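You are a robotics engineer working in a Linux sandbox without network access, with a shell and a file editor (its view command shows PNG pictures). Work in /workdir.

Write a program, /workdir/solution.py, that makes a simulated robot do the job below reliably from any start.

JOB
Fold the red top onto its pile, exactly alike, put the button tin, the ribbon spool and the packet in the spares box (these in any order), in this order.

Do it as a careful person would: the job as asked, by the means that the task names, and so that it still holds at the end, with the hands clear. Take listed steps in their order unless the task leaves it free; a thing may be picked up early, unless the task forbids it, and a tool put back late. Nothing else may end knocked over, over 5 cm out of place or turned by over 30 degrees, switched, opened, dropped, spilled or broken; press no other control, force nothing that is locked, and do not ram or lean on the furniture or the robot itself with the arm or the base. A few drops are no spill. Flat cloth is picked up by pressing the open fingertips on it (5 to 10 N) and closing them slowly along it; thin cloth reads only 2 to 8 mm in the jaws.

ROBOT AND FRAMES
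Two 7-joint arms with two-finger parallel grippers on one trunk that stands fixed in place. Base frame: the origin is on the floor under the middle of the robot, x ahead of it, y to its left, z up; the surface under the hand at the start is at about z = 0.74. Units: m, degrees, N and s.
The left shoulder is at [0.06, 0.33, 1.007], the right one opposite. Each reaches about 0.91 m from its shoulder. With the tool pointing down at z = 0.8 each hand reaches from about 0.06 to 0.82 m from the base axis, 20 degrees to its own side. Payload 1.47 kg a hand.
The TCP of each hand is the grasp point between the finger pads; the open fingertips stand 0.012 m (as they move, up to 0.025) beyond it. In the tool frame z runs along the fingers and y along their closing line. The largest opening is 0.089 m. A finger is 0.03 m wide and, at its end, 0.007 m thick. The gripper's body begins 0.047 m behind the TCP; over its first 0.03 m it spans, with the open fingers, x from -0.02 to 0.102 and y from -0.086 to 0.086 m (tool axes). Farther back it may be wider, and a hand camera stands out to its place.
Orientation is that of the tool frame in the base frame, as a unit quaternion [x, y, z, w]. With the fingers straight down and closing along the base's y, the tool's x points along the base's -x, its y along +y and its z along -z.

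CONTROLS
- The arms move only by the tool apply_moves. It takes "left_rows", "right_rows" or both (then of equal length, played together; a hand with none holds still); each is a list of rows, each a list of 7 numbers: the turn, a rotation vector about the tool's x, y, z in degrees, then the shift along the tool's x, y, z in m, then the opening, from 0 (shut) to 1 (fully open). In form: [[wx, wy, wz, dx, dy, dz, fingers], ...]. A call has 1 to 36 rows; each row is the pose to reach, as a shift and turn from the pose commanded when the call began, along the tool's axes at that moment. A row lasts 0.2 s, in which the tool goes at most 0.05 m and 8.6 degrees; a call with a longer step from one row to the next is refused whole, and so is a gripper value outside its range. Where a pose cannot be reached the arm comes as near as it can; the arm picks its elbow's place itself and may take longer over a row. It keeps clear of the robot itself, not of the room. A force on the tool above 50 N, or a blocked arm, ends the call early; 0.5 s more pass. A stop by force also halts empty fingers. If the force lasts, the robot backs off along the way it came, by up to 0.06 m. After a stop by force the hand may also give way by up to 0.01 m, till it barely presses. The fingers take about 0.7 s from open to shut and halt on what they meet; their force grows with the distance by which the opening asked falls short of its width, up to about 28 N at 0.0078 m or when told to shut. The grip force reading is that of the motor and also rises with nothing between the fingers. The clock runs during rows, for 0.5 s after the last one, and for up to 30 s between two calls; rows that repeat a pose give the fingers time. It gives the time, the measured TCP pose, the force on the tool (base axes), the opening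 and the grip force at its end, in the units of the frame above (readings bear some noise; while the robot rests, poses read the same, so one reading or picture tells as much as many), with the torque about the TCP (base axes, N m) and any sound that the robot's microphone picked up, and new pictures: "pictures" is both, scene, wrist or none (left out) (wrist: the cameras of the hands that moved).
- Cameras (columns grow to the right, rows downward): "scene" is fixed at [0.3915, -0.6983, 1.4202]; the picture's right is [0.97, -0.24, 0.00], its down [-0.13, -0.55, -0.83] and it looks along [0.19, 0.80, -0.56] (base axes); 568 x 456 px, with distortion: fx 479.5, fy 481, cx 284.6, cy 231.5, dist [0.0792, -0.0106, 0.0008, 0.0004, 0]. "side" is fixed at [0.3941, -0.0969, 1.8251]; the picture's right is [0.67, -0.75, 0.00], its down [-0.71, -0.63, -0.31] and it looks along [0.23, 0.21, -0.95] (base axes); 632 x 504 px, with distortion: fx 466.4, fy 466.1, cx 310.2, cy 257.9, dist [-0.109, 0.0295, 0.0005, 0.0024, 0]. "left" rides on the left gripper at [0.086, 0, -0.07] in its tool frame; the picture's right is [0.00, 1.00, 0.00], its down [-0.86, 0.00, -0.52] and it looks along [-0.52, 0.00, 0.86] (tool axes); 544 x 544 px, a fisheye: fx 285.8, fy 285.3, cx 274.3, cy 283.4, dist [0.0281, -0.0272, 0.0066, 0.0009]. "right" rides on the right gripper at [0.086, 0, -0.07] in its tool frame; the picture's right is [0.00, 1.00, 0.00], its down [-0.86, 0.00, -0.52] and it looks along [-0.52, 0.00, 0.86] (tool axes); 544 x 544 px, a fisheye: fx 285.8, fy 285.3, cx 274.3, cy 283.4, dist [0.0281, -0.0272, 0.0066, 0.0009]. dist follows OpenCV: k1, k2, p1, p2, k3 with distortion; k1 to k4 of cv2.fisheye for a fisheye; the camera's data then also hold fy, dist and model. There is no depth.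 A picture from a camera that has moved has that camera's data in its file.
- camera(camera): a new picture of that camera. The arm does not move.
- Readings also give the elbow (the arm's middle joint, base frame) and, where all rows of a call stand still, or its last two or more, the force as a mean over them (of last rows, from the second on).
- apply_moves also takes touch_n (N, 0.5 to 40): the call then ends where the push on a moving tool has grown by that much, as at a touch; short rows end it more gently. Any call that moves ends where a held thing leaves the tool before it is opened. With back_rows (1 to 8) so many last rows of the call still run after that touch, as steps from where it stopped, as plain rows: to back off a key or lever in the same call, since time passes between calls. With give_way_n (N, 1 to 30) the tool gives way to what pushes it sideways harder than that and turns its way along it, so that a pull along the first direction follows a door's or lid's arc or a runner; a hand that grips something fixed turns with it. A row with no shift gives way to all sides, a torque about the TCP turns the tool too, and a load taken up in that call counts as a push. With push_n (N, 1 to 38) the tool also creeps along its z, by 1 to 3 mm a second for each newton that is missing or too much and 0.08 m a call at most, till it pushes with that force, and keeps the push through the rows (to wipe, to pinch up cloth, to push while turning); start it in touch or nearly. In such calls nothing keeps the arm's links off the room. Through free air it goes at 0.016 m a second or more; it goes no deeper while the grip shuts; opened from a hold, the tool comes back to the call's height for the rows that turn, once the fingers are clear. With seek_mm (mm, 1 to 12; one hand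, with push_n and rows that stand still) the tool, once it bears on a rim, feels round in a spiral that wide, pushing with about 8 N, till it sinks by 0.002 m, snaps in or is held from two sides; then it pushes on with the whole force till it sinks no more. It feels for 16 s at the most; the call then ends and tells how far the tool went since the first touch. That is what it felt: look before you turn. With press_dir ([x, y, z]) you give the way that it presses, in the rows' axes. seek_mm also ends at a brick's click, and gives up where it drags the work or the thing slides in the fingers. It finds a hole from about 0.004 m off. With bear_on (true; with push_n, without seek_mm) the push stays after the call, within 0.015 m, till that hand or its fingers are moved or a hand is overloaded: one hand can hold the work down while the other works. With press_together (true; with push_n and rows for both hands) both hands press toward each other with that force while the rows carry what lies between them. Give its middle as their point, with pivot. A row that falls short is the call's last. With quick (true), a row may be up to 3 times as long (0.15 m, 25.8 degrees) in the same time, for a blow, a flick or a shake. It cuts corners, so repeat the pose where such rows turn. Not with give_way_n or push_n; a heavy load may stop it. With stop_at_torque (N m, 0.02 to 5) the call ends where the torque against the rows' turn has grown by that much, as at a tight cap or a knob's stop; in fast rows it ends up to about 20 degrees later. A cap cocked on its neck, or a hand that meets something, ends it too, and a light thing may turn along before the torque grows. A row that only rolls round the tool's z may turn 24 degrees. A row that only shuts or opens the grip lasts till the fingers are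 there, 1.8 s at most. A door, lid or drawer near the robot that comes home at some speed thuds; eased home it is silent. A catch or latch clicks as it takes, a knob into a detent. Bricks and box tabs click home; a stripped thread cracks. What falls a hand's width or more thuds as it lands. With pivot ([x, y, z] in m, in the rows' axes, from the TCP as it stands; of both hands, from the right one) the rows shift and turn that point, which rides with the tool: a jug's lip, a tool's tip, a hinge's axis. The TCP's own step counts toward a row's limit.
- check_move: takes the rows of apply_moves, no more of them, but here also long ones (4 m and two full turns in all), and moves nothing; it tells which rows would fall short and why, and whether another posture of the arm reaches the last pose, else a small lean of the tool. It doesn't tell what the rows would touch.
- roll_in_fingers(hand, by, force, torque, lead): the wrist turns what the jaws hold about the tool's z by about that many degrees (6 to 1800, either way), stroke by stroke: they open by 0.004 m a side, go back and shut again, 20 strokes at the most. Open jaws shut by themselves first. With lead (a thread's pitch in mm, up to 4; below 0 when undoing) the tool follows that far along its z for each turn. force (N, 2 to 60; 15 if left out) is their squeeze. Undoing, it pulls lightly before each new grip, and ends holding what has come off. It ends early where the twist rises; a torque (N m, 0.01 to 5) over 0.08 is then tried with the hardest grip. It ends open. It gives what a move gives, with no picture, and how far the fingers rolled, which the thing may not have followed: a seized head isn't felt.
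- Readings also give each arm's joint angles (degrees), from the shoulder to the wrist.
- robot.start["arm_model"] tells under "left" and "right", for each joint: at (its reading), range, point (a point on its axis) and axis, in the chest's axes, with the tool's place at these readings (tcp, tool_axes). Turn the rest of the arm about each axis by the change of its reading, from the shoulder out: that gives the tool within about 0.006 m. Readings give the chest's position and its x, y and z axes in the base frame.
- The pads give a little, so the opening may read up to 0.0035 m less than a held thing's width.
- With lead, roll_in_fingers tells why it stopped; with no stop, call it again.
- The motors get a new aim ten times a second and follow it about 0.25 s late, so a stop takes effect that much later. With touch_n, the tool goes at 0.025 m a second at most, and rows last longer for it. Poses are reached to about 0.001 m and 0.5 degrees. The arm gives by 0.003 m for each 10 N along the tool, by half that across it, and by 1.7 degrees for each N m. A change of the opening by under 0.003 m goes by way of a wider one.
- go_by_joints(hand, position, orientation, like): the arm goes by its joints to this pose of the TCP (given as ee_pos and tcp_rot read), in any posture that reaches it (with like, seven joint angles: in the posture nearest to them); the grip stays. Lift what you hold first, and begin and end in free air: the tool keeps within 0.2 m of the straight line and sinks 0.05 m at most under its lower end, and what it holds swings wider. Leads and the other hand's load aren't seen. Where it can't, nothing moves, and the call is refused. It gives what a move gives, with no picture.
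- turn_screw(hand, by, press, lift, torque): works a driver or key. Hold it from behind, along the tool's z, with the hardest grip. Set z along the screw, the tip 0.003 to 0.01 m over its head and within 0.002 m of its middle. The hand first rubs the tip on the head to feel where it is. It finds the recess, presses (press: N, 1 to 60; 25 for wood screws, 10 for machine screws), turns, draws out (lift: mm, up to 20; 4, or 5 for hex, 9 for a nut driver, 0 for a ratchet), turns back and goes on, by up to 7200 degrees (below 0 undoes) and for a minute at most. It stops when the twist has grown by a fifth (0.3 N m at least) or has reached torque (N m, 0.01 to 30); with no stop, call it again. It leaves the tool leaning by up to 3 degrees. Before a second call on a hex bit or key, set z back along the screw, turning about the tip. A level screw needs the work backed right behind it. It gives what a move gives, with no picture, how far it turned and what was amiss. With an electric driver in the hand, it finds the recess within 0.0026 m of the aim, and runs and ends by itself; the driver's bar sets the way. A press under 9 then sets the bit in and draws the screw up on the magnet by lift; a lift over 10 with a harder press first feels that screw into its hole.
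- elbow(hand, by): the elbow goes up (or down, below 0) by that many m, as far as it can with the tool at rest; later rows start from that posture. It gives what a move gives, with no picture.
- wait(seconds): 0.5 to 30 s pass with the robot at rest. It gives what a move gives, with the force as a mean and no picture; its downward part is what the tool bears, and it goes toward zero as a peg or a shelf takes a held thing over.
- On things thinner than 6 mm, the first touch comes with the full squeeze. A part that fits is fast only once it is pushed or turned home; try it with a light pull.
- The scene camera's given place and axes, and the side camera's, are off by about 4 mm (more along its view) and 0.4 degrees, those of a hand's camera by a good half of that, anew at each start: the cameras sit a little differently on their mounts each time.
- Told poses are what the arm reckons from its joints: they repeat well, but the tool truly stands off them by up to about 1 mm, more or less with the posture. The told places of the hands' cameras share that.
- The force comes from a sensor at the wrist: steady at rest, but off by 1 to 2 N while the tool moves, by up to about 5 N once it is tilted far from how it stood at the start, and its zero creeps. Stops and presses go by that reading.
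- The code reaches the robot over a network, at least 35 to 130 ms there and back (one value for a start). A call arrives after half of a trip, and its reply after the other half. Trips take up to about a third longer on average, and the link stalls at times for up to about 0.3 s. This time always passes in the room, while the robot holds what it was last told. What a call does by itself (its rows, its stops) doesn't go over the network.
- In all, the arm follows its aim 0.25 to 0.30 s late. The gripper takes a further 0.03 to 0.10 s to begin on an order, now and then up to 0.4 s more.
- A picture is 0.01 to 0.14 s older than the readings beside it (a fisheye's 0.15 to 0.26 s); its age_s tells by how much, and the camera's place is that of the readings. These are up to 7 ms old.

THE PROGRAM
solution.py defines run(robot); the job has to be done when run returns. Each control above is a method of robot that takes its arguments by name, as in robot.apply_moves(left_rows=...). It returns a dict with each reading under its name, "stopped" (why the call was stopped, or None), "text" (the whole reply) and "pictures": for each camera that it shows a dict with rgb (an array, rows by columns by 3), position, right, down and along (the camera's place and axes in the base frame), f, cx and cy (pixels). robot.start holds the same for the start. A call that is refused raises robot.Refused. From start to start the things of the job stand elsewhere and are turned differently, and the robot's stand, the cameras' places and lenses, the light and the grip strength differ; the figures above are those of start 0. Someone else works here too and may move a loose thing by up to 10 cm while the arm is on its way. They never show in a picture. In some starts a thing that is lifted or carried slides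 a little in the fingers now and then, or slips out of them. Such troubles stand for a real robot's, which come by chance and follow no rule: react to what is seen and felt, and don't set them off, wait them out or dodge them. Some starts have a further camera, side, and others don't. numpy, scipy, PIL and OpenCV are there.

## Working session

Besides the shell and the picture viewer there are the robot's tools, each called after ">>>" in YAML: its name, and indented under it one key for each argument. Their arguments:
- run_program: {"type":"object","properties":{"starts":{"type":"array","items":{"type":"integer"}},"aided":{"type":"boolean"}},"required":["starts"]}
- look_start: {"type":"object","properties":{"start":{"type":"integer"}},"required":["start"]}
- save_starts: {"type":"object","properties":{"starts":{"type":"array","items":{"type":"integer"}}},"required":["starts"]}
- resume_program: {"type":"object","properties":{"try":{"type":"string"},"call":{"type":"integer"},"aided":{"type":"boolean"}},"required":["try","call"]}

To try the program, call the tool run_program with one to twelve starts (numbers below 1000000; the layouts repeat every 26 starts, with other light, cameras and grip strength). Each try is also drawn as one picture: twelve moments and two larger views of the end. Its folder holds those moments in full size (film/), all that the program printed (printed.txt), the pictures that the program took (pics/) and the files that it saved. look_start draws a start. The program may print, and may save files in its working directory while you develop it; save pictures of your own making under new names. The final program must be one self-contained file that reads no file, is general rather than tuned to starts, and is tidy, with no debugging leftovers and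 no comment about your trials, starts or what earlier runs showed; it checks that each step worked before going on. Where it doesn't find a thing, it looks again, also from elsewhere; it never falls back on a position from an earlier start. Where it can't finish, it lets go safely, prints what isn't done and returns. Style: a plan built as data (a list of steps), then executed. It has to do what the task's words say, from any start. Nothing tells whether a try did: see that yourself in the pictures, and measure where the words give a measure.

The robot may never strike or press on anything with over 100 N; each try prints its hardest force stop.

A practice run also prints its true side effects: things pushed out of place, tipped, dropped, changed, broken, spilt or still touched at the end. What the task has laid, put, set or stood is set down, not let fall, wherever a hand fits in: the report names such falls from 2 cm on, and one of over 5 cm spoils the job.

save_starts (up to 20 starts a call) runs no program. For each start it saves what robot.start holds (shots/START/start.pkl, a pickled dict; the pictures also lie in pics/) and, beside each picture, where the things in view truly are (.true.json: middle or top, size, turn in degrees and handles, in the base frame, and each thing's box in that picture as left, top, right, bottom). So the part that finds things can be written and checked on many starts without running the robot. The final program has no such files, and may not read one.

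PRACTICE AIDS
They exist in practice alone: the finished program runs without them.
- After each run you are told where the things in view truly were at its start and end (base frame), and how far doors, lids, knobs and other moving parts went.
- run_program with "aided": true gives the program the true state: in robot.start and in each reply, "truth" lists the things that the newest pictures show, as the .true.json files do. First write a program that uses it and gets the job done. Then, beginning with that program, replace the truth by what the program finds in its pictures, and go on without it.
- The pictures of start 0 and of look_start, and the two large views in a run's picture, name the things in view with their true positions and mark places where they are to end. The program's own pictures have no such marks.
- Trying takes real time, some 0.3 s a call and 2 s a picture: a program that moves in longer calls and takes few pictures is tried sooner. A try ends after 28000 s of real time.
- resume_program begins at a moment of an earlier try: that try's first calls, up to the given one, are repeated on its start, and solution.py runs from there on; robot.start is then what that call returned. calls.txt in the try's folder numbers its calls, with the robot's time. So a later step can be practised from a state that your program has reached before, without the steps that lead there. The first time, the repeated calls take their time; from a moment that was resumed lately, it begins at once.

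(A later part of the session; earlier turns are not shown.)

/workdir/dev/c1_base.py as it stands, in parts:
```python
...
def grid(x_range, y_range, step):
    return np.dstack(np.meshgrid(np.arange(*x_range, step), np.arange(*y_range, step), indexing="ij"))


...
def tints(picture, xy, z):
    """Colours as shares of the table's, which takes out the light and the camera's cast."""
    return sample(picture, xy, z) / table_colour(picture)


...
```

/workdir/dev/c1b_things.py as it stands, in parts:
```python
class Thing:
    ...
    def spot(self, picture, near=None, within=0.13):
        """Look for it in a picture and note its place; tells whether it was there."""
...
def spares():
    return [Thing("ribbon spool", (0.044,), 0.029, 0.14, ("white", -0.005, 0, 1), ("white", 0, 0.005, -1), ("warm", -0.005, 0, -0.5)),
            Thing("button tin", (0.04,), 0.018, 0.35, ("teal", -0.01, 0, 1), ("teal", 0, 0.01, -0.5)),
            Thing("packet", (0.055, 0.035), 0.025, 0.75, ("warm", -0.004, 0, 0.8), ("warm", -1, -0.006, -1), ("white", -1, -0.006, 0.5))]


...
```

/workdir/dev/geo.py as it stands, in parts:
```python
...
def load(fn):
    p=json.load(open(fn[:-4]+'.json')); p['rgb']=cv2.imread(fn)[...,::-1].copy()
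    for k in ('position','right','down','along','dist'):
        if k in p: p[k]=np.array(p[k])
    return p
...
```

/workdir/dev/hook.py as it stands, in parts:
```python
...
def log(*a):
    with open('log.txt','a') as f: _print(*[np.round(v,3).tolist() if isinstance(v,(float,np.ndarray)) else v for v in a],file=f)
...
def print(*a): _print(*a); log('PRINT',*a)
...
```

View /workdir/dev/b.png

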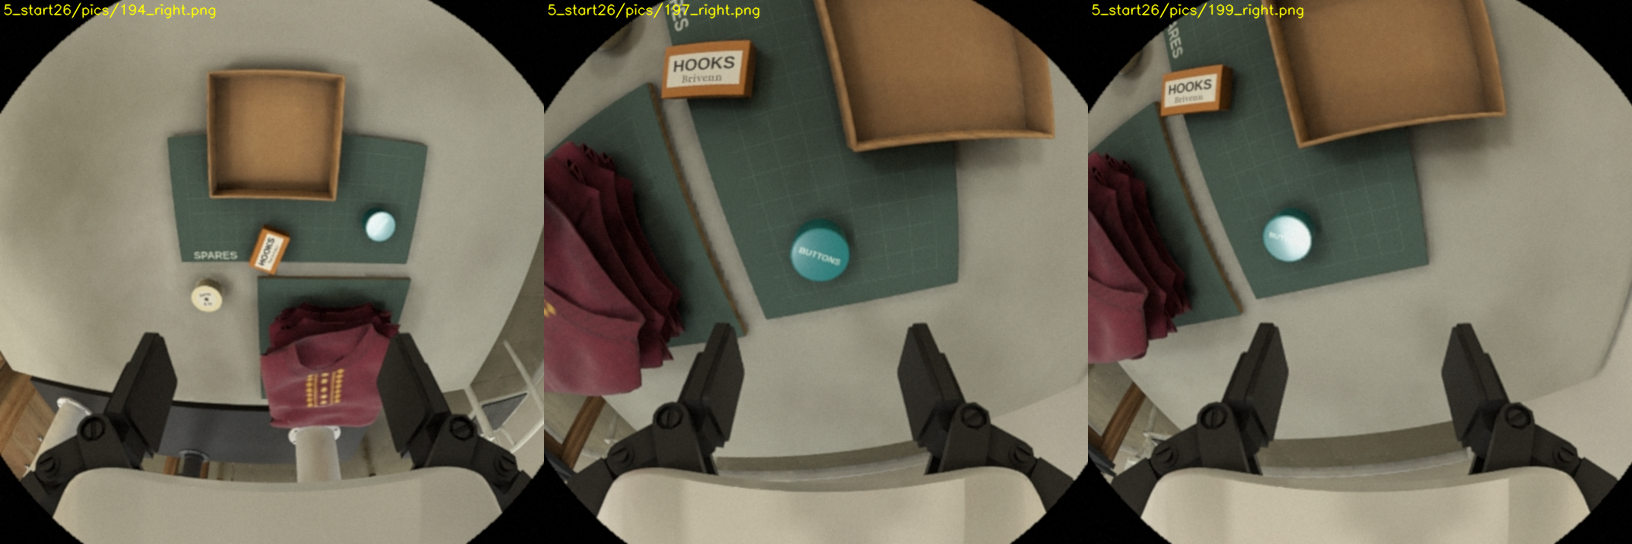

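```bash
cd /workdir/dev; python dig.py 025 | sed 's/pz[0-9]* //g; s/!! *TEXT[^!|]*//g; s/!! *MOVE[^!|]*//g; s/!! PRINT[^!|]*//g; s/!! TROUBLE check failed:/!!/g' | cut -c1-520; python t_on.py 025 | sed 's/first.*) *\] | sq[^|]*//'; grep -h '^\[turned' ../runs/025_start{26,39,44,22}/log.txt; W=300 python show.py 025 -5,-4,-3,-2,-1,E 35,46,26,25
```

```text
22 | a-17 c0 R88,88,88,94,98 L207,216,159,161,160 | a-17 c0 R88,88,87,92,92 L90,87,87,111,145 | a-17 c0 R88,88,87,92,92 L90,86,87,111,145 | a-20 c4 R88,90,93,95,94 L88,89,92,91,86 | pk 0.185 0.211 -1.87 0.195 w9.6 w9.3 hang 13,-181 ez42 [-0.006, 0.002] 0.012 0.898 ez40 [-0.009, 0.003] 0.016 0.892 
23 | a-14 c0 R86,83,80,102,139 L175,233,156,155,156 | a-13 c4 R88,87,88,113,150 L89,86,89,95,99 | a-11 c2 R88,87,87,80,67 L89,86,88,96,100 | a-11 c0 R88,87,88,85,72 L89,87,88,87,74 | pk 0.194 0.202 -0.311 0.186 w7.6 w7.6 hang 1,-184 ez35 [0.004, 0.005] 0.018 0.899 ez33 [0.002, 0.003] 0.02 0.897 
24 | a-17 c0 R84,81,79,85,121 L212,226,165,165,166 | a-16 c-4 R89,87,85,93,127 L87,87,86,112,150 | a-15 c-2 R88,87,86,79,86 L88,86,86,112,151 | a-15 c-2 R89,88,89,87,100 L88,88,89,87,79 | pk 0.192 0.215 1.526 0.176 w8.2 w8.5 hang -11,-183 ez40 [-0.002, 0.002] 0.005 0.929 ez40 [-0.003, 0.002] 0.006 0.926 
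25 !! make room for folding | a-15 c0 R85,82,77,97,135 L177,232,155,156,155 | a-12 c0 R89,89,87,114,154 L92,86,89,93,98 | a-8 c-2 R90,88,88,83,77 L92,86,90,93,97 | a-8 c-2 R90,88,88,83,76 L92,86,90,94,98 | pk 0.181 0.201 -0.751 0.188 w8.0 w9.9 hang -9,-174 ez36 [-0.005, 0.001] 0.015 0.897 ez36 [-0.008, 0.002] 0.015 0.9 
26 !! make room for folding | a-14 c0 R88,87,88,120,137 L204,227,162,161,162 | a-14 c0 R90,91,92,124,141 L91,90,92,98,100 | a-12 c0 R90,91,90,87,72 L92,90,92,95,98 | a-12 c0 R90,91,90,87,72 L92,90,92,95,98 | pk 0.187 0.206 -0.383 0.189 w8.7 w8.7 hang 5,-180 ez34 [-0.005, 0.008] 0.02 0.905 ez32 [-0.004, 0.008] 0.02 0.902 !! put the ribbon spool in the spares box ez32 [-0.005, 0.008] 0.02 0.898 !! put the ribbon spool in the spares box ez32 [-0.005, 0.008] 0.02 0.9 !! put the ribbon spool in the spares box ez32 [-0.0
27 | a-15 c0 R90,85,84,95,133 L167,226,150,151,152 | a-12 c2 R90,87,91,108,148 L90,88,90,92,93 | a-7 c4 R89,89,90,89,81 L91,88,90,92,93 | a-7 c4 R89,88,90,87,79 L91,88,91,92,94 | pk 0.181 0.211 2.04 0.193 w7.5 w9.1 hang -13,-183 ez38 [-0.006, -0.001] 0.014 0.887 ez37 [-0.007, -0.001] 0.014 0.879 
35 | a-14 c0 R83,83,84,95,135 L180,230,150,149,150 | a-12 c6 R88,90,91,101,138 L90,89,92,96,95 | a-3 c2 R87,90,90,86,106 L89,89,91,95,95 | a-3 c4 R87,90,90,87,105 L89,89,91,94,95 | pk 0.194 0.216 0.329 0.194 w7.6 w8.4 hang 1,-200 ez42 [-0.001, -0.006] 0.019 0.862 ez41 [-0.003, -0.007] 0.022 0.852 
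39 !! make room for folding | a-21 c0 R81,78,72,88,99 L161,226,146,145,155 | a-19 c-4 R88,88,87,108,121 L89,87,86,97,105 | a-19 c-4 R88,88,84,75,60 L89,86,88,101,117 | a-18 c-6 R88,89,86,79,66 L89,87,88,85,84 | pk 0.187 0.209 0.223 0.182 w10.0 w8.8 hang 9,-182 ez43 [0.001, 0.004] 0.01 0.878 ez38 [0.001, 0.007] 0.014 0.875 
42 !! spread the top out | a-13 c0 R81,83,83,106,145 L187,226,156,156,155 | a-13 c-6 R88,91,90,112,151 L89,90,91,96,102 | a-11 c-6 R90,91,90,90,81 L89,90,91,99,107 | a-11 c-6 R89,91,92,94,83 L89,91,92,91,83 | pk 0.184 0.212 1.158 0.195 w8.8 w8.0 hang -2,-183 ez39 [-0.002, 0.01] 0.017 0.914 ez39 [-0.003, 0.008] 0.017 0.926 
44 | a-13 c0 R82,83,82,91,139 L191,234,155,155,156 | a-14 c-4 R88,89,88,98,144 L89,88,90,96,100 | a-6 c-4 R89,89,88,83,83 L90,88,89,98,103 | a-7 c-4 R89,90,89,85,86 L88,89,89,88,69 !! fold the top in half | a-7 c-4 R89,90,88,83,88 L89,89,88,88,76 | pk 0.193 0.217 2.052 0.188 w7.6 w10.3 hang -11,-194 ez37 [-0.001, 0.003] 0.009 0.916 ez35 [-0.0, 0.003] 0.01 0.922 
46 | a-17 c0 R83,82,82,89,133 L163,230,156,155,156 | a-16 c0 R88,89,91,101,145 L88,88,92,97,101 | a-10 c0 R87,89,90,85,87 L88,88,91,96,100 | a-10 c0 R87,90,92,89,92 L88,89,92,90,75 | pk 0.186 0.205 0.661 0.196 w8.2 w8.2 hang -12,-189 ez39 [-0.003, -0.001] 0.014 0.878 ez38 [-0.002, 0.0] 0.016 0.882 
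47 !! make room for folding | a-18 c0 R80,79,69,79,107 L210,228,170,171,173 | a-15 c-4 R90,91,87,103,138 L92,90,87,87,89 | a-11 c-2 R90,92,88,78,66 L91,90,89,96,107 | a-11 c-6 R90,92,90,82,70 L91,91,90,84,67 | pk 0.193 0.203 1.55 0.184 w8.4 w8.4 hang -7,-187 ez37 [-0.004, -0.0] 0.01 0.925 ez34 [-0.006, 0.001] 0.016 0.91 
22 | sq0.89 ext [-124  112 -102  103] sl5.1 print [ 7 21] 7.5 650
23 | sq0.90 ext [-105  121  -89  109] sl2.6 print [22 11] 5.3 579
24 | sq0.93 ext [-111  111  -91   99] sl2.5 print [14 15] 1.4 584
25 | sq0.89 ext [-120  105  -98  102] sl2.8 print [3 0] 6.3 560
26 | sq0.90 ext [-114  112  -91  111] sl3.7 print [ 6 18] 1.7 578
27 | sq0.87 ext [-122  107 -101  109] sl1.5 print [13  1] -2.4 552
35 | sq0.85 ext [-133  117 -107  102] sl-0.2 print [20 17] 3.2 583
39 | sq0.89 ext [-117  124  -82  104] sl2.0 print [18 10] 11.1 631
42 | sq0.92 ext [-118  110  -93  112] sl4.1 print [ 8 15] -1.9 536
44 | sq0.91 ext [-117  111  -87  104] sl-0.6 print [13  8] 0.4 574
46 | sq0.88 ext [-119  113  -98  106] sl0.8 print [19 -4] 5.2 529
47 | sq0.91 ext [-125  112  -97   96] sl-0.2 print [11  1] 0.6 665
[turned] 146/825 [0.501, 0.202] -13.83 0.435 0.01 0.165 0.229 0.244
[turned] 159/956 [0.258, 0.246] -14.147 0.434 0.012 0.165 0.227 0.244
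[turned] 176/1058 [0.407, 0.215] -14.244 0.438 0.012 0.164 0.228 0.245
[turned] 188/1164 [0.257, 0.25] -14.089 0.44 0.012 0.161 0.23 0.242
[turned] 130/800 [0.458, 0.235] -9.261 0.392 0.01 0.118 0.254 0.218
[turned] 144/936 [0.259, 0.278] -19.511 0.423 0.009 0.136 0.245 0.224
[turned] 148/944 [0.259, 0.278] -19.407 0.422 0.009 0.136 0.244 0.224
[turned] 126/990 [0.522, 0.209] -11.067 0.417 0.01 0.143 0.253 0.226
[turned] 140/1139 [0.256, 0.243] -13.392 0.43 0.009 0.153 0.238 0.234
[turned] 156/1240 [0.395, 0.206] -13.467 0.436 0.011 0.159 0.237 0.241
[turned] 170/1315 [0.259, 0.251] -13.919 0.438 0.011 0.156 0.238 0.24
[turned] 147/810 [0.445, 0.247] -21.621 0.434 0.009 0.162 0.231 0.224
[turned] 161/934 [0.258, 0.28] -16.838 0.44 0.011 0.162 0.226 0.222
[turned] 161/935 [0.258, 0.279] -16.662 0.439 0.011 0.162 0.226 0.222
```

View /workdir/dev/a.png

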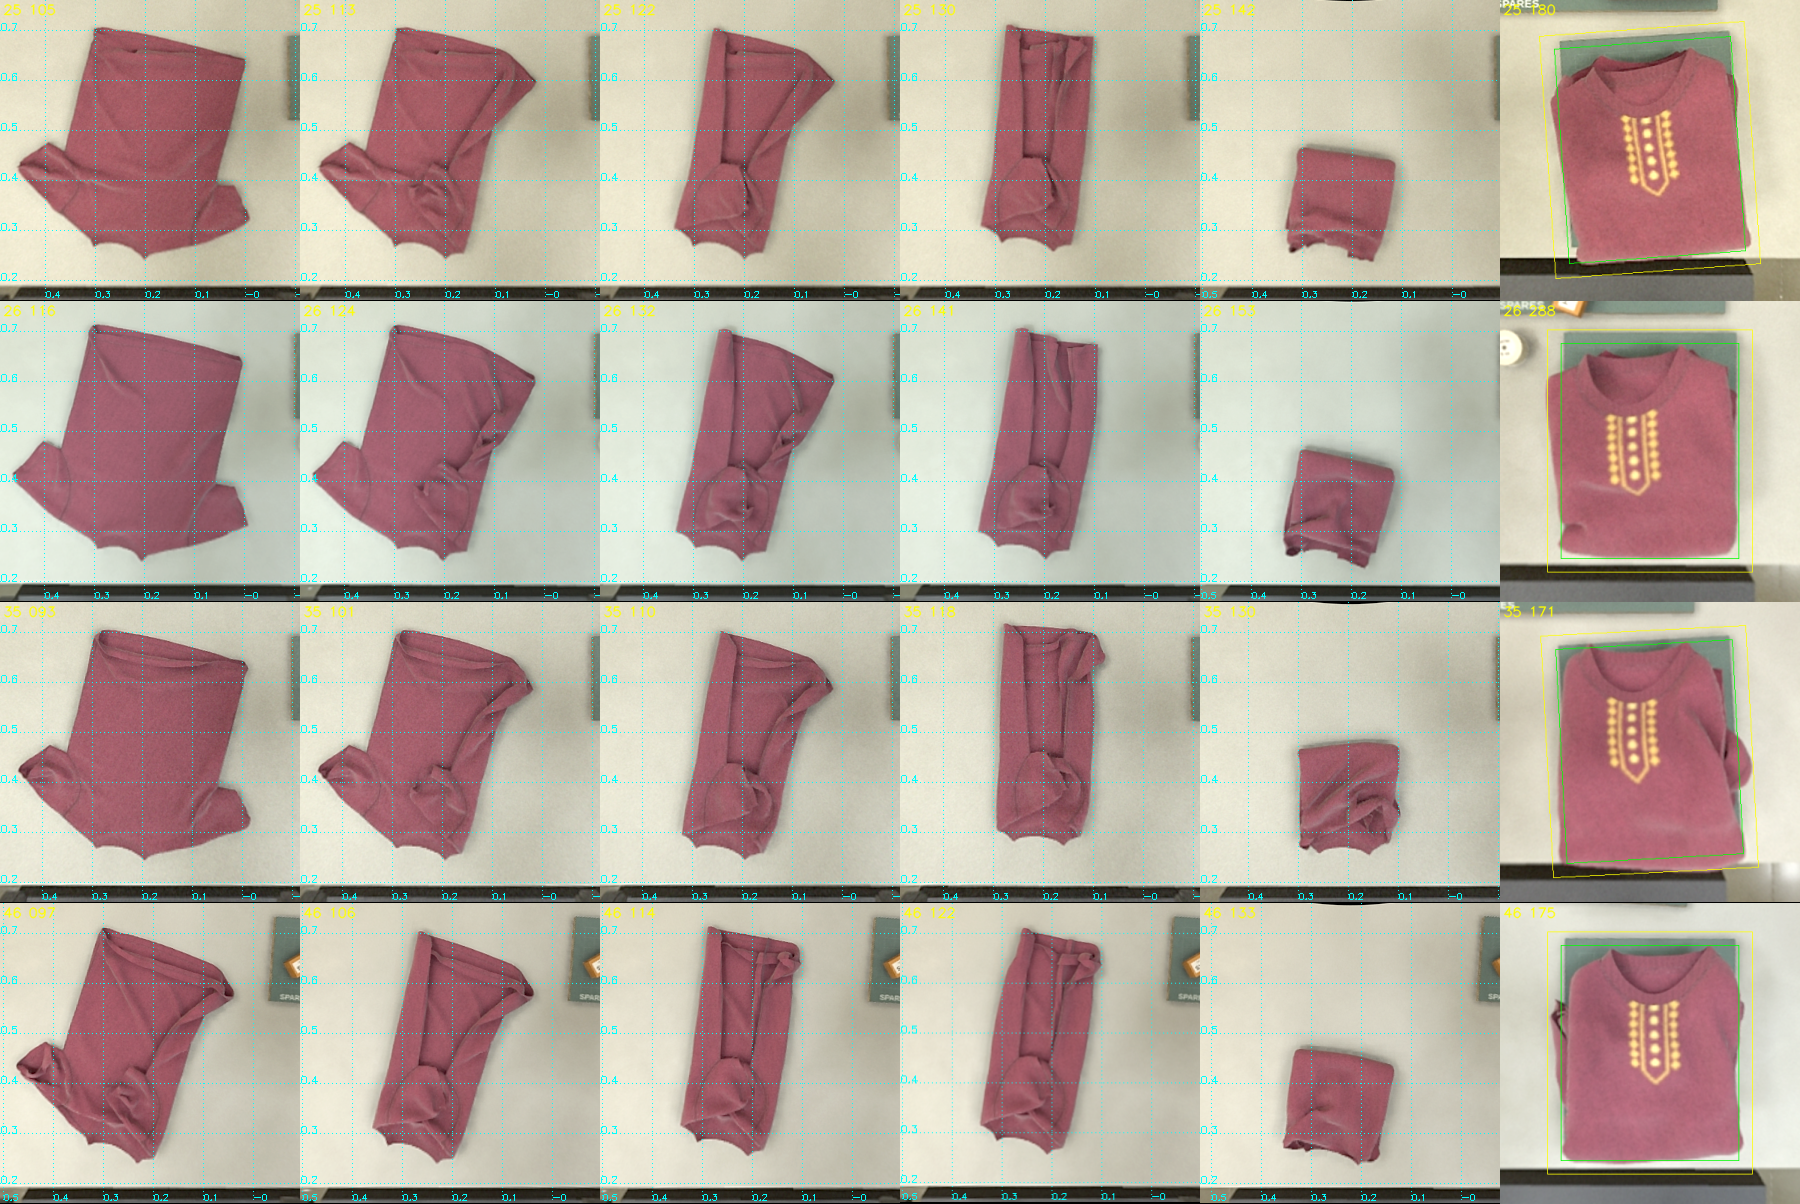

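```bash
cd /workdir/dev; for s in 22 23 24 25 26 27 35 39 42 44 46 47; do f=../runs/025_start$s/log.txt; echo $s $(grep '^\[taut' $f | tail -1| awk '{print $(NF-3),$(NF-1)}') $(grep '^\[spread' $f | tail -1 | cut -d' ' -f3-) $(grep '^\[page' $f | cut -d' ' -f3-) $(grep '^\[turned' $f | head -2| awk '{print $6}'); done; ls old; cat hem.py; W=300 python show.py 025 0,1 23,24,25,26,27,35,44,46,47
```

```text
22 0.212 4.5 [0.541, 0.206] 161.04 0.299 0.157 0.274 0.539 0.434 0.44
23 0.236 4.2 [0.544, 0.178] 169.467 0.315 0.157 0.292 0.619 0.432 0.434
24 0.212 7.4 [0.554, 0.221] 164.14 0.294 0.158 0.269 0.589 0.423 0.429
25 0.236 3.8 [0.547, 0.182] 168.659 0.318 0.158 0.294 0.622 0.429 0.433
26 0.212 5.5 [0.545, 0.202] 166.905 0.295 0.158 0.272 0.592 0.435 0.434
27 0.23 3.6 [0.529, 0.168] 168.566 0.306 0.157 0.282 0.61 0.424 0.433
35 0.242 3.7 [0.547, 0.174] 168.723 0.319 0.158 0.295 0.625 0.425 0.432
39 0.242 3.0 [0.549, 0.204] 166.786 0.319 0.158 0.295 0.52 0.392 0.423
42 0.212 6.8 [0.53, 0.177] 163.807 0.289 0.156 0.266 0.586 0.401 0.406
44 0.254 5.6 [0.578, 0.185] 169.251 0.339 0.159 0.316 0.606 0.417 0.43
46 0.236 3.6 [0.557, 0.198] 166.863 0.319 0.158 0.295 0.62 0.429 0.433
47 0.212 3.4 [0.541, 0.204] 165.463 0.303 0.158 0.279 0.604 0.439 0.443
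c1_base.py
c1_v2.py
c1b_things.py
c2_cloth.py
c2_cloth_024.py
c2_v2.py
c2_v3.py
c2_v4.py
c2_v5.py
c2_v6.py
c3_spares.py
c3_v2.py
c4_plan_024.py
e1.py
e10.py
e11.py
e12.py
e13.py
e14.py
e15.py
e16.py
e17.py
e18.py
e19.py
e2.py
e3.py
e4.py
e5.py
e6.py
e7.py
e8.py
e9.py
hook.py
x1.py
"""hem.py RUN s:idx ... : close crops around the far end of the cloth"""
import sys,os
from geo import *; from mont import mont; from fin import br
G={}; exec(open('c1_base.py').read(),G)
A=[];L=[]; w=int(os.environ.get('W',450))
for a in sys.argv[2:]:
    s,i=a.split(':'); p=load(f'/workdir/runs/{sys.argv[1]}_start{s}/pics/{int(i):03d}_left.png')
    P=max(G['red_patches'](p),key=lambda q:q[:,1].mean()); c=P[P[:,0]>P[:,0].max()-0.13].mean(0)
    A.append(br(ortho(p,z=0.748,x0=c[0]-0.1,x1=c[0]+0.11,y0=c[1]-0.21,y1=c[1]+0.21,res=0.42/w)[...,::-1])); L.append(a)
h=min(a.shape[0] for a in A); A=[np.ascontiguousarray(a[:h,:w]) for a in A]
for a,l in zip(A,L): cv2.putText(a,l,(2,14),0,0.5,(255,0,0))
n=1800//w; A+=[A[0]*0]*(-len(A)%n)
cv2.imwrite('a.png',np.vstack([np.hstack(A[i:i+n]) for i in range(0,len(A),n)]))
```

View /workdir/dev/a.png

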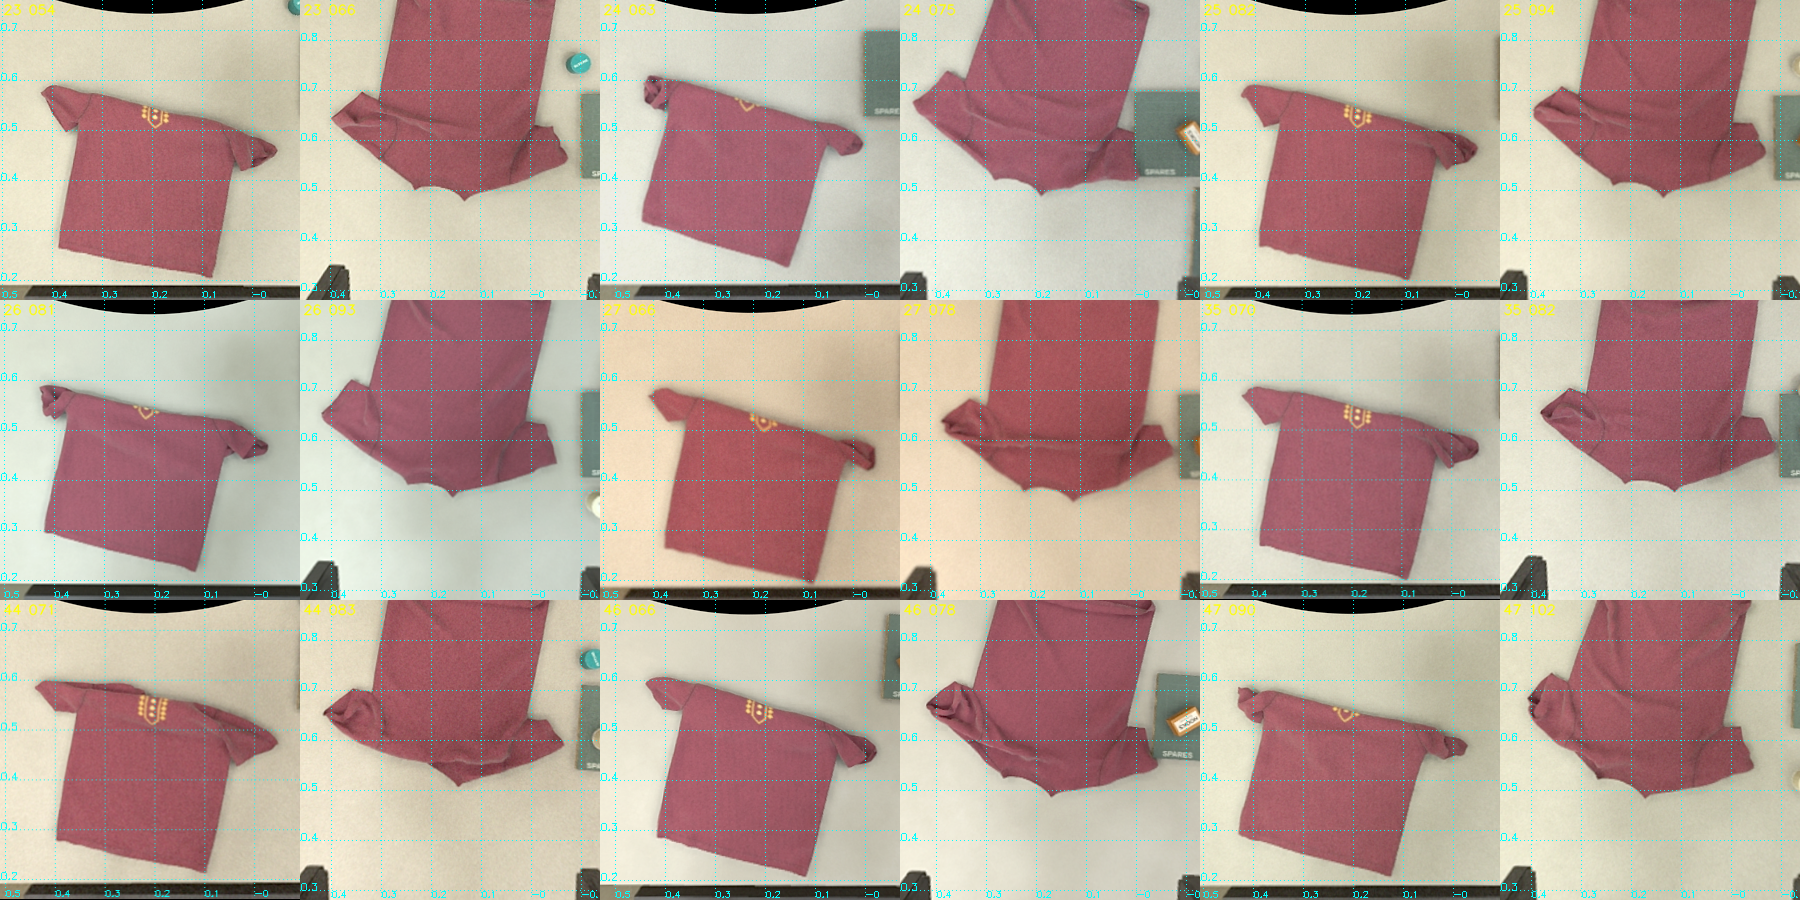

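```bash
cd /workdir/dev; cat > bite.py <<'E'
import sys,glob,re,ast,numpy as np
for run in sys.argv[1:]:
  for d in sorted(glob.glob(f'/workdir/runs/{run}_start*')):
    L=open(d+'/log.txt').read().split('\n'); o=[run,d.split('start')[1]]
    for i,l in enumerate(L):
        if l.startswith('[page'):
            t=[x for x in L[:i] if x.startswith('   top')][-1]; C=np.array(ast.literal_eval(t.split()[1]))[:2,:2]
            sh=[x for x in L[i:] if x.startswith('[shut')][0]; rl=[x for x in L[i:] if x.startswith('[release')][0]
            H=np.array([ast.literal_eval(x) for x in re.findall(r'[lr]:(\[.*?\])',sh)])[:,:2]
            e=C[0]-C[1]; w=np.linalg.norm(e); e/=w; e*=np.sign(e[1]); n=np.array([e[1],-e[0]])
            o+=['page',l.split()[2],'w%.3f'%w,'bite',np.round((H-C[0])@n*1000).astype(int),'v',np.round((H-C.mean(0))@e*1000).astype(int),*re.findall(r'w\d+\.\d',sh),*re.findall(r'w\d+\.\d',rl),*re.findall(r' l\[.*?\]',rl)]
            t=[x for x in L[L.index(rl):] if x.startswith('   top')][0]; C=np.array(ast.literal_eval(t.split()[1]))[:2]; o+=['z',C[:,2],'w%.3f'%np.linalg.norm(C[0]-C[1])]
    print(*o)
E
python bite.py 024 025; python hem.py 025 $(for s in 22 23 24 25 26 27 35 39 42 44 46 47; do f=$(python - <<E
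import glob,json
l=[f for f in sorted(glob.glob('/workdir/runs/025_start$s/pics/*_left.json'))[1:] if json.load(open(f))['position'][2]>1.21]
i=[k for k,f in enumerate(l) if json.load(open(f))['position'][0]>0.68][0]
print(int(l[i+1][-13:-10]))
E
); echo $s:$f; done)
```

```text
024 28 page 0.288 w0.302 bite [21 23] v [ 128 -120] w2.8 w3.6 w2.8 w3.6  l[38,-5]  l[35,14] z [0.752 0.755] w0.294
024 29 page 0.277 w0.311 bite [30 31] v [ 123 -126] w3.5 w3.2 w3.5 w3.2  l[38,-5]  l[32,13] z [0.759 0.756] w0.288
024 30 page 0.29 w0.310 bite [16 21] v [ 117 -121] w3.0 w3.0 w3.0 w2.2  l[28,-4]  l[37,15] z [0.753 0.751] w0.294
024 31 page 0.286 w0.307 bite [26 31] v [ 123 -125] w3.2 w3.5 w3.2 w3.5  l[40,-5]  l[35,14] z [0.758 0.768] w0.295
024 32 page 0.268 w0.315 bite [22 26] v [ 127 -120] w3.0 w2.3 w2.7 w1.9  l[26,-4]  l[30,12] z [0.756 0.747] w0.277
024 33 page 0.282 w0.308 bite [27 32] v [ 125 -122] w4.0 w3.2 w3.6 w3.2  l[36,-5]  l[28,11] z [0.754 0.763] w0.298
024 36 page 0.278 w0.314 bite [27 30] v [ 129 -118] w3.1 w4.1 w2.9 w3.6  l[36,-3]  l[37,16] z [0.757 0.751] w0.285
024 37 page 0.281 w0.308 bite [28 27] v [ 125 -124] w4.4 w2.8 w4.0 w2.8  l[40,-6]  l[30,12] z [0.767 0.759] w0.276
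024 38 page 0.255 w0.313 bite [35 37] v [ 126 -121] w4.0 w3.1 w4.0 w3.1  l[24,-3]  l[30,12] z [0.763 0.763] w0.295
024 40 page 0.285 w0.312 bite [27 32] v [ 128 -121] w4.0 w3.5 w3.2 w3.5  l[4,0]  l[14,7] z [0.753 0.75 ] w0.282
024 43 page 0.276 w0.310 bite [25 28] v [ 123 -125] w2.8 w3.1 w2.8 w2.8  l[32,-5]  l[28,10] z [0.758 0.749] w0.295
024 45 page 0.278 w0.311 bite [33 35] v [ 129 -118] w4.0 w3.6 w4.0 w3.6  l[40,-6]  l[30,12] z [0.76  0.764] w0.288
025 22 page 0.274 w0.316 bite [18 21] v [ 126 -121] w3.3 w2.7 w3.3 w2.7  l[18,-2]  l[14,7] z [0.759 0.752] w0.297
025 23 page 0.292 w0.311 bite [17 18] v [ 123 -124] w2.5 w2.5 w2.5 w2.1  l[34,-4]  l[37,15] z [0.752 0.749] w0.305
025 24 page 0.269 w0.307 bite [19 20] v [ 129 -118] w3.1 w2.7 w2.7 w2.7  l[38,-3]  l[33,15] z [0.757 0.754] w0.288
025 25 page 0.294 w0.306 bite [19 19] v [ 129 -120] w2.6 w3.2 w2.6 w2.9  l[38,-4]  l[37,15] z [0.749 0.749] w0.301
025 26 page 0.272 w0.313 bite [20 23] v [ 126 -122] w2.8 w3.1 w2.8 w3.1  l[34,-3]  l[33,15] z [0.756 0.753] w0.289
025 27 page 0.282 w0.306 bite [16 20] v [ 125 -122] w2.9 w2.3 w1.6 w2.3  l[30,-4]  l[30,12] z [0.754 0.751] w0.293
025 35 page 0.295 w0.305 bite [19 22] v [ 124 -124] w2.8 w3.2 w2.8 w3.2  l[38,-4]  l[37,15] z [0.762 0.75 ] w0.297
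025 39 page 0.295 w0.304 bite [17 17] v [ 129 -118] w2.0 w2.4 w2.0 w2.4  l[10,-1]  l[14,8] z [0.744 0.748] w0.286
025 42 page 0.266 w0.301 bite [18 20] v [ 129 -122] w2.7 w2.7 w2.7 w3.2  l[30,-4]  l[22,9] z [0.751 0.748] w0.295
025 44 page 0.316 w0.308 bite [19 23] v [ 129 -117] w3.4 w2.7 w2.7 w2.7  l[34,-3]  l[37,16] z [0.751 0.761] w0.289
025 46 page 0.295 w0.308 bite [20 17] v [ 128 -121] w2.7 w2.0 w2.7 w2.0  l[40,-4]  l[37,16] z [0.76 0.76] w0.285
025 47 page 0.279 w0.315 bite [17 18] v [ 127 -120] w2.9 w1.9 w2.9 w1.9  l[34,-4]  l[31,14] z [0.764 0.762] w0.292
```

View /workdir/dev/a.png

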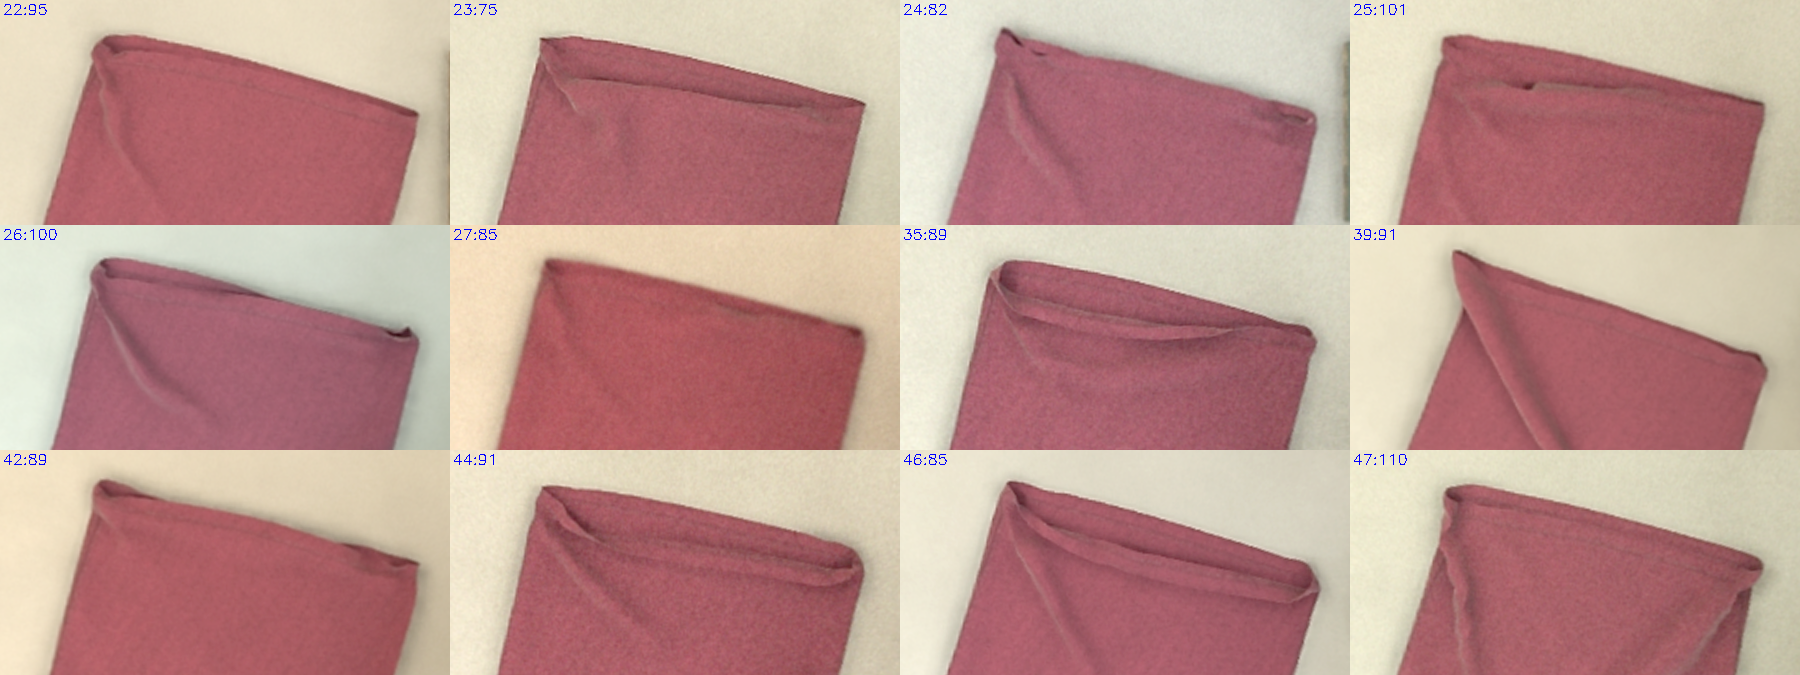

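```bash
cd /workdir/dev; sed -e "s/c=P\[P\[:,0\]>P\[:,0\].max()-0.13\].mean(0)/c=P[P[:,0]<P[:,0].min()+0.11].mean(0)/" hem.py > hem0.py; python hem0.py 025 23:54 25:82 35:70 44:71 46:66 24:63 26:81 27:66; grep -A1 -h '^\[taut' ../runs/025_start{23,25,35,44,46,39,24,26,27,47}/log.txt | grep top | cut -c1-60; grep -h '^\[lane' ../runs/025_start{23,25,35,44,46,39,24,26,27,47}/log.txt
```

```text
   top [[0.453,0.328,0.847],[0.359,0.049,0.852],[0.371,-0.02
   top [[0.45,0.331,0.849],[0.363,0.055,0.853],[0.375,-0.011
   top [[0.445,0.33,0.848],[0.358,0.052,0.855],[0.362,-0.029
   top [[0.452,0.341,0.852],[0.373,0.062,0.855],[0.37,-0.029
   top [[0.446,0.347,0.851],[0.349,0.076,0.86],[0.355,0.006,
   top [[0.452,0.352,0.844],[0.355,0.08,0.855],[0.356,0.014,
   top [[0.457,0.395,0.884],[0.355,0.126,0.874],[0.375,0.046
   top [[0.461,0.383,0.879],[0.362,0.102,0.861],[0.377,0.016
   top [[0.44,0.313,0.854],[0.352,0.038,0.869],[0.376,0.004,
   top [[0.449,0.392,0.878],[0.371,0.1,0.856],[0.375,0.015,1
[lane] 14/28 0.187 0.522 [0.255, 0.242] -13.315
[lane] 14/29 0.187 0.531 [0.255, 0.251] -14.126
[lane] 16/34 0.19 0.525 [0.255, 0.245] -13.586
[lane] 14/28 0.19 0.531 [0.255, 0.251] -14.126
[lane] 14/29 0.19 0.579 [0.255, 0.28] -16.699
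[lane] 17/31 0.187 0.579 [0.255, 0.28] -16.699
[lane] 14/28 0.19 0.63 [0.255, 0.28] -16.699
[lane] 15/28 0.19 0.528 [0.255, 0.248] -13.856
[lane] 15/29 0.184 0.528 [0.255, 0.248] -13.856
[lane] 15/30 0.187 0.528 [0.255, 0.248] -13.856
```

View /workdir/dev/a.png

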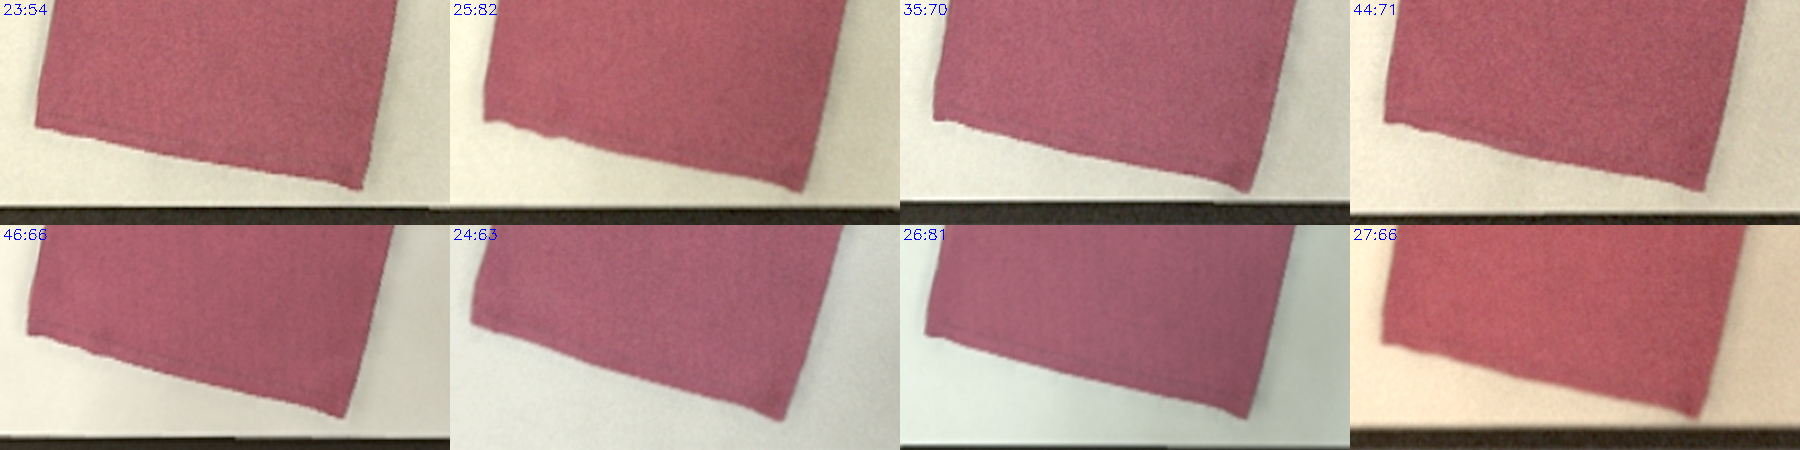

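```bash
cd /workdir/dev/old; grep -n 'def ' c2_v2.py c2_v3.py c2_v4.py c2_v5.py c2_v6.py | grep -i 'side\|seam\|sleeve\|corner\|hem' | cut -c1-150; grep -n -A22 'def fold_side' c2_v4.py | cut -c1-200; grep -h '^VAR' e1[0-8].py | cut -c1-420
```

```text
c2_v2.py:32:    def edge(self, side, start, end):
c2_v2.py:157:    def fold_in(self, side, anchor, target, rise, sweep, over=0):
c2_v2.py:166:    def fold_side(self, side):
c2_v2.py:176:    def fold_seam(self, side):
c2_v3.py:30:    def follow(self, patch, side):
c2_v3.py:39:    def edge(self, side, u, within=0.003):
c2_v3.py:47:    def line(self, side, span):
c2_v3.py:183:    def fold_in(self, side, anchor, target, rise, sweep):
c2_v3.py:193:    def fold_side(self, side):
c2_v4.py:30:    def follow(self, patch, side):
c2_v4.py:39:    def edge(self, side, u, within=0.003):
c2_v4.py:47:    def line(self, side, span):
c2_v4.py:203:    def fold_in(self, side, anchor, target, rise, sweep):
c2_v4.py:213:    def fold_side(self, side):
c2_v5.py:37:    def edge(self, side, u, within=0.003):
c2_v5.py:46:    def line(self, side, first, last):
c2_v5.py:210:    def fold_in(self, side, anchor, target, rise, sweep, low=0.013):
c2_v5.py:229:    def fold_sleeve(self, side):
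c2_v5.py:252:    def fold_seam(self, side):
c2_v6.py:37:    def edge(self, side, u, within=0.003):
c2_v6.py:46:    def line(self, side, first, last):
c2_v6.py:215:    def brush_hem(self):
c2_v6.py:228:    def fold_in(self, side, anchor, target, rise, sweep, low=0.013):
c2_v6.py:240:    def fold_sleeve(self, side):
c2_v6.py:255:    def fold_seam(self, side):
213:    def fold_side(self, side):
214-        """Lay one sleeve across the back; the side of the body follows it."""
215-        top = self.flat
216-        points = top.points[top.points[:, 0] < 0.26] * (1, side)
217-        u, v = points[abs(points[:, 1] - points[:, 1].max() + 0.033) < 0.003].mean(0)
218-        self.fold_in(side, top.at(u, side * v), top.at(u + V['down'], side * (2 * V['edge'] - v)), 0.72 * (v - V['edge']), 0.012)
219-        u, v = farthest(top.points[top.points[:, 0] > top.length - 0.1] * (1, side), unit(80))
220-        if v > V['seam']:
221-            target = np.interp(v, (0.1, 0.15), (0.072, 0.045))
222-            self.fold_in(side, top.at(u - 0.035, side * (v - 0.032)), top.at(top.length - 0.045, side * target), 0.03 + 0.3 * (v - 0.1), 0.02)
223-
224-    def abreast(self, middle, z, angle, apart, grip=KEEP, pitch=0):
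225-        """Both hands side by side, leaning toward each other, their fingers closing along the heading."""
226-        return {hand: reach(hand, middle + apart * side * unit(angle + 90), z, 180 + 90 * side + angle,
227-                            pitch * unit(angle) - 12 * side * unit(angle + 90), grip) for hand, side in SIDE.items()}
228-
229-    def nip_end(self, middle, angle, apart, opening, height, least):
230-        across = unit(angle + 90)
231-        above = self.abreast(middle, 0.95, angle, apart + 0.05, opening)
232-        self.arms.move({"left": above["left"]})
233-        self.arms.settle("right", above["right"])
234-        self.nip({hand: Nip(middle + apart * side * across, unit(angle), 180 + 90 * side + angle, -12 * side * across)
235-                  for hand, side in SIDE.items()}, opening, height, least)
VAR={3:{},19:dict(D_,narrow=True,left=70),5:dict(D_,way=-1,narrow=True),6:dict(way=-1,narrow=True,left=70,down=0.025,right=190),10:dict(D_,down=0.025,right=190),2:dict(way=-1,narrow=True,bite=0.04,right=235)}
VAR={3:{},19:dict(P_,station=0.1,target=0.06),5:dict(target=0.045,rise=0.045,single=1),6:dict(B_),10:dict(B_,**P_,station=0.11),2:dict(B_,along=True,target=0.035),
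VAR={3:(stroke,True,True,(0,),1.0),5:(stroke,False,False,(0,),1.0),6:(two,False),10:(stroke,True,True,(-0.062,0.062),0.0),19:(two,True),17:(stroke,True,False,(-0.062,0.062),0.0),
VAR={29:dict(down=-0.02),45:dict(down=-0.035,peel=P2),31:dict(edge=0.093,down=-0.04,peel=P2),32:dict(down=-0.02,over=0.16),36:dict(down=0,over=0.2,peel=P2),28:dict(down=-0.015,seam=0.1,peel=P0),
VAR={28:(LAYB(0.13,0.10),shoulders,0.087),29:(LAYB(0.13,0.07),shoulders,0.11),30:(LAYB(0.145,0.13),shoulders,0.14),31:(LAYB(0.115,0.10),shoulders,0.175),
VAR[33]=VAR.pop(39); VAR[35]=VAR.pop(37)
VAR={28:{},29:dict(lay=LAY(0.22)),30:dict(lay=LAY(0.21),nearest=0.5),31:dict(lay=LAY(0.24,0.04)),32:dict(AB),36:dict(AB,apart=0.1,down=0.01),45:dict(lay=LAY(0.25,-0.02),apart=0.11,down=0.01),38:dict(AB,lay=LAY(0.25,0.02),apart=0.11,drag=0.05),
VAR={28:{},29:dict(bite=0.006,widen=0.006,lsweep=0.04),30:dict(AB),31:dict(yaw=-90,way=0,drag=0.03,sweep=0.02,push=6),32:dict(AB,bite=0.018,press=0.12),36:dict(DI,press=0.14),45:dict(DI,yaw=-90,lsweep=0.015),38:dict(AB,yaw=-90,way=90,apart=0.135,sweep=0.02),
VAR={28:{},29:dict(kpitch=-6,first=(0.1,1.0,0.025,0),second=(0.1,1.1,0.035,0)),30:dict(kpitch=-14,hold=1,second=(0.1,0.8,0.03,0.008)),31:dict(kbite=0.028,first=(0.105,0.8,0.016,0.02),second=(0.085,0.72,0.035,0.02)),
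VAR={28:{},29:dict(page=PB,lay=L1),30:dict(page=PC),31:dict(page=PB,widen=0.004,lay=L1,sweep=0.02),32:dict(page=PC,limit=0.76,lay=L1),36:dict(lay=L1,slift=0.02),45:dict(page=PB,drag=0.06),
```

```bash
cd /workdir/dev; nproc; cat t_things.py | head -30; cat > t_feat.py <<'E'
import sys,re,pickle
from geo import *
from multiprocessing import Pool
G={}; exec(open('c1_base.py').read()+open('c1b_things.py').read(),G); globals().update({k:v for k,v in G.items() if not k.startswith('__')})
cv2.setNumThreads(1)
def one(f):
    p=load(f); o=[]
    sp,tin,pk=spares(); sp.least=0.08; pk.least=0.6; tin.least=0.1
    for th in (sp,tin,pk):
        try: ok=th.spot(p)
        except Exception: ok=False
        if ok:
            xy=th.xy+grid((-0.04,0.04),(-0.04,0.04),0.001)
            o.append((f,th.name,th.score,th.xy,th.angle,tints(p,xy,th.level).astype(np.float16),p['position']))
    return o
F=[f for r in ('023','024','025') for f in sorted(glob.glob(f'/workdir/runs/{r}_start*/pics/*_right.png')) if '/000_' not in f]
print(len(F))
with Pool() as P: R=sum(P.map(one,F,8),[])
pickle.dump(R,open('/tmp/feat.pkl','wb')); print(len(R))
E
time python t_feat.py
```

```text
2
from geo import load,things
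exec(open('c1_base.py').read()+open('c1b_things.py').read())
import glob,re,time
for s in range(26):
    T=things(s)
    for f in [f'/workdir/shots/{s}/pics/000_right.png']+glob.glob(f'/workdir/runs/0[01][93]_start{s}/pics/006_right.png')[:1]:
        p=load(f); o=[]; t0=time.time()
        for t in spares()+[spares_box()]:
            ok=t.spot(p); c=T[t.name]
            o.append(f"{t.name[-4:]} {t.score:.2f} "+(f"{np.round((t.xy-c['centre'][:2])*1000).astype(int)}"+(f"a{wrap(t.angle-c['yaw'],90 if 'box' in t.name else 180):.0f}" if len(t.size)>1 else '') if ok else 'NO'))
        print(s,f[-13:-10],*o,f'{time.time()-t0:.1f}',sep=' | ')
618
1669
real	7m45.892s
user	14m53.965s
sys	0m9.254s
```

```bash
cd /workdir/dev; cat > t_feat2.py <<'E'
import pickle,numpy as np,cv2
R=pickle.load(open('/tmp/feat.pkl','rb'))
g=np.dstack(np.meshgrid(np.arange(-40,40),np.arange(-40,40),indexing='ij')); r=np.linalg.norm(g,axis=2)
S=[]
for f,n,s,xy,a,t,pos in R:
    t=t.astype(float)[:80,:80]
    if n=='ribbon spool' and s>0.11:
        w=cv2.GaussianBlur(np.minimum(t[...,0],t[...,2]),(0,0),1.2); ring=(r>15)&(r<20)
        hub=1-w[r<7].min()/w[ring].mean(); c=t[ring].mean(0)
        S.append((s,hub,c[0]/c[2],c[0]/c[1],w[ring].mean(),t,f))
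A=np.array([x[:5] for x in S]); print(len(A)); print(np.round(np.percentile(A,[0,1,2,5,10,50,90,95,98,99,100],axis=0),2))
def tile(x):
    im=np.ascontiguousarray((np.clip(x[5]*0.6,0,1)*255).astype(np.uint8)[...,::-1]); im=cv2.resize(im,(90,90)); im=np.vstack([im,np.zeros((22,90,3),np.uint8)])
    cv2.putText(im,'%.2f h%.2f'%x[:2],(0,99),0,0.35,(255,255,255)); cv2.putText(im,'%.2f %.2f %.1f'%x[2:5],(0,110),0,0.35,(255,255,255)); return im
rows=[sorted(S,key=k)[:n:n//20] for k,n in ((lambda x:x[0],60),(lambda x:x[1],40),(lambda x:x[2],20),(lambda x:-x[2],20))]
P=[(s,0,0,0,0,t.astype(float)[:80,:80]) for f,n,s,xy,a,t,pos in R if n=='packet' and 0.72<s<1.03]; P.sort(key=lambda x:x[0]); print(len(P),sum(n=='packet' and s>=1.03 for f,n,s,*_ in R))
idx=np.linspace(0,len(P)-1,40).astype(int); rows+=[[P[i] for i in idx[:20]],[P[i] for i in idx[20:]]]
P=[(s,0,0,0,0,t.astype(float)[:80,:80]) for f,n,s,xy,a,t,pos in R if n=='button tin' and 0.2<s<0.8]; P.sort(key=lambda x:x[0]); print(len(P))
rows+=[[P[i] for i in np.linspace(0,len(P)-1,20).astype(int)]]
cv2.imwrite('b.png',np.vstack([np.hstack([tile(x) for x in row]) for row in rows]))
E
python t_feat2.py
```

```text
522
[[ 0.11 -0.51  0.62  0.7   0.49]
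 [ 0.11 -0.16  0.76  0.84  0.72]
 [ 0.12 -0.11  0.94  0.94  0.83]
 [ 0.12 -0.07  0.98  0.98  0.93]
 [ 0.14 -0.01  1.01  0.99  0.99]
 [ 0.32  0.53  1.12  1.03  1.21]
 [ 0.57  0.61  1.14  1.04  1.28]
 [ 0.58  0.63  1.15  1.04  1.31]
 [ 0.6   0.64  1.16  1.04  1.35]
 [ 0.61  0.65  1.16  1.05  1.37]
 [ 0.63  0.82  1.19  1.08  1.4 ]]
117 397
82
```

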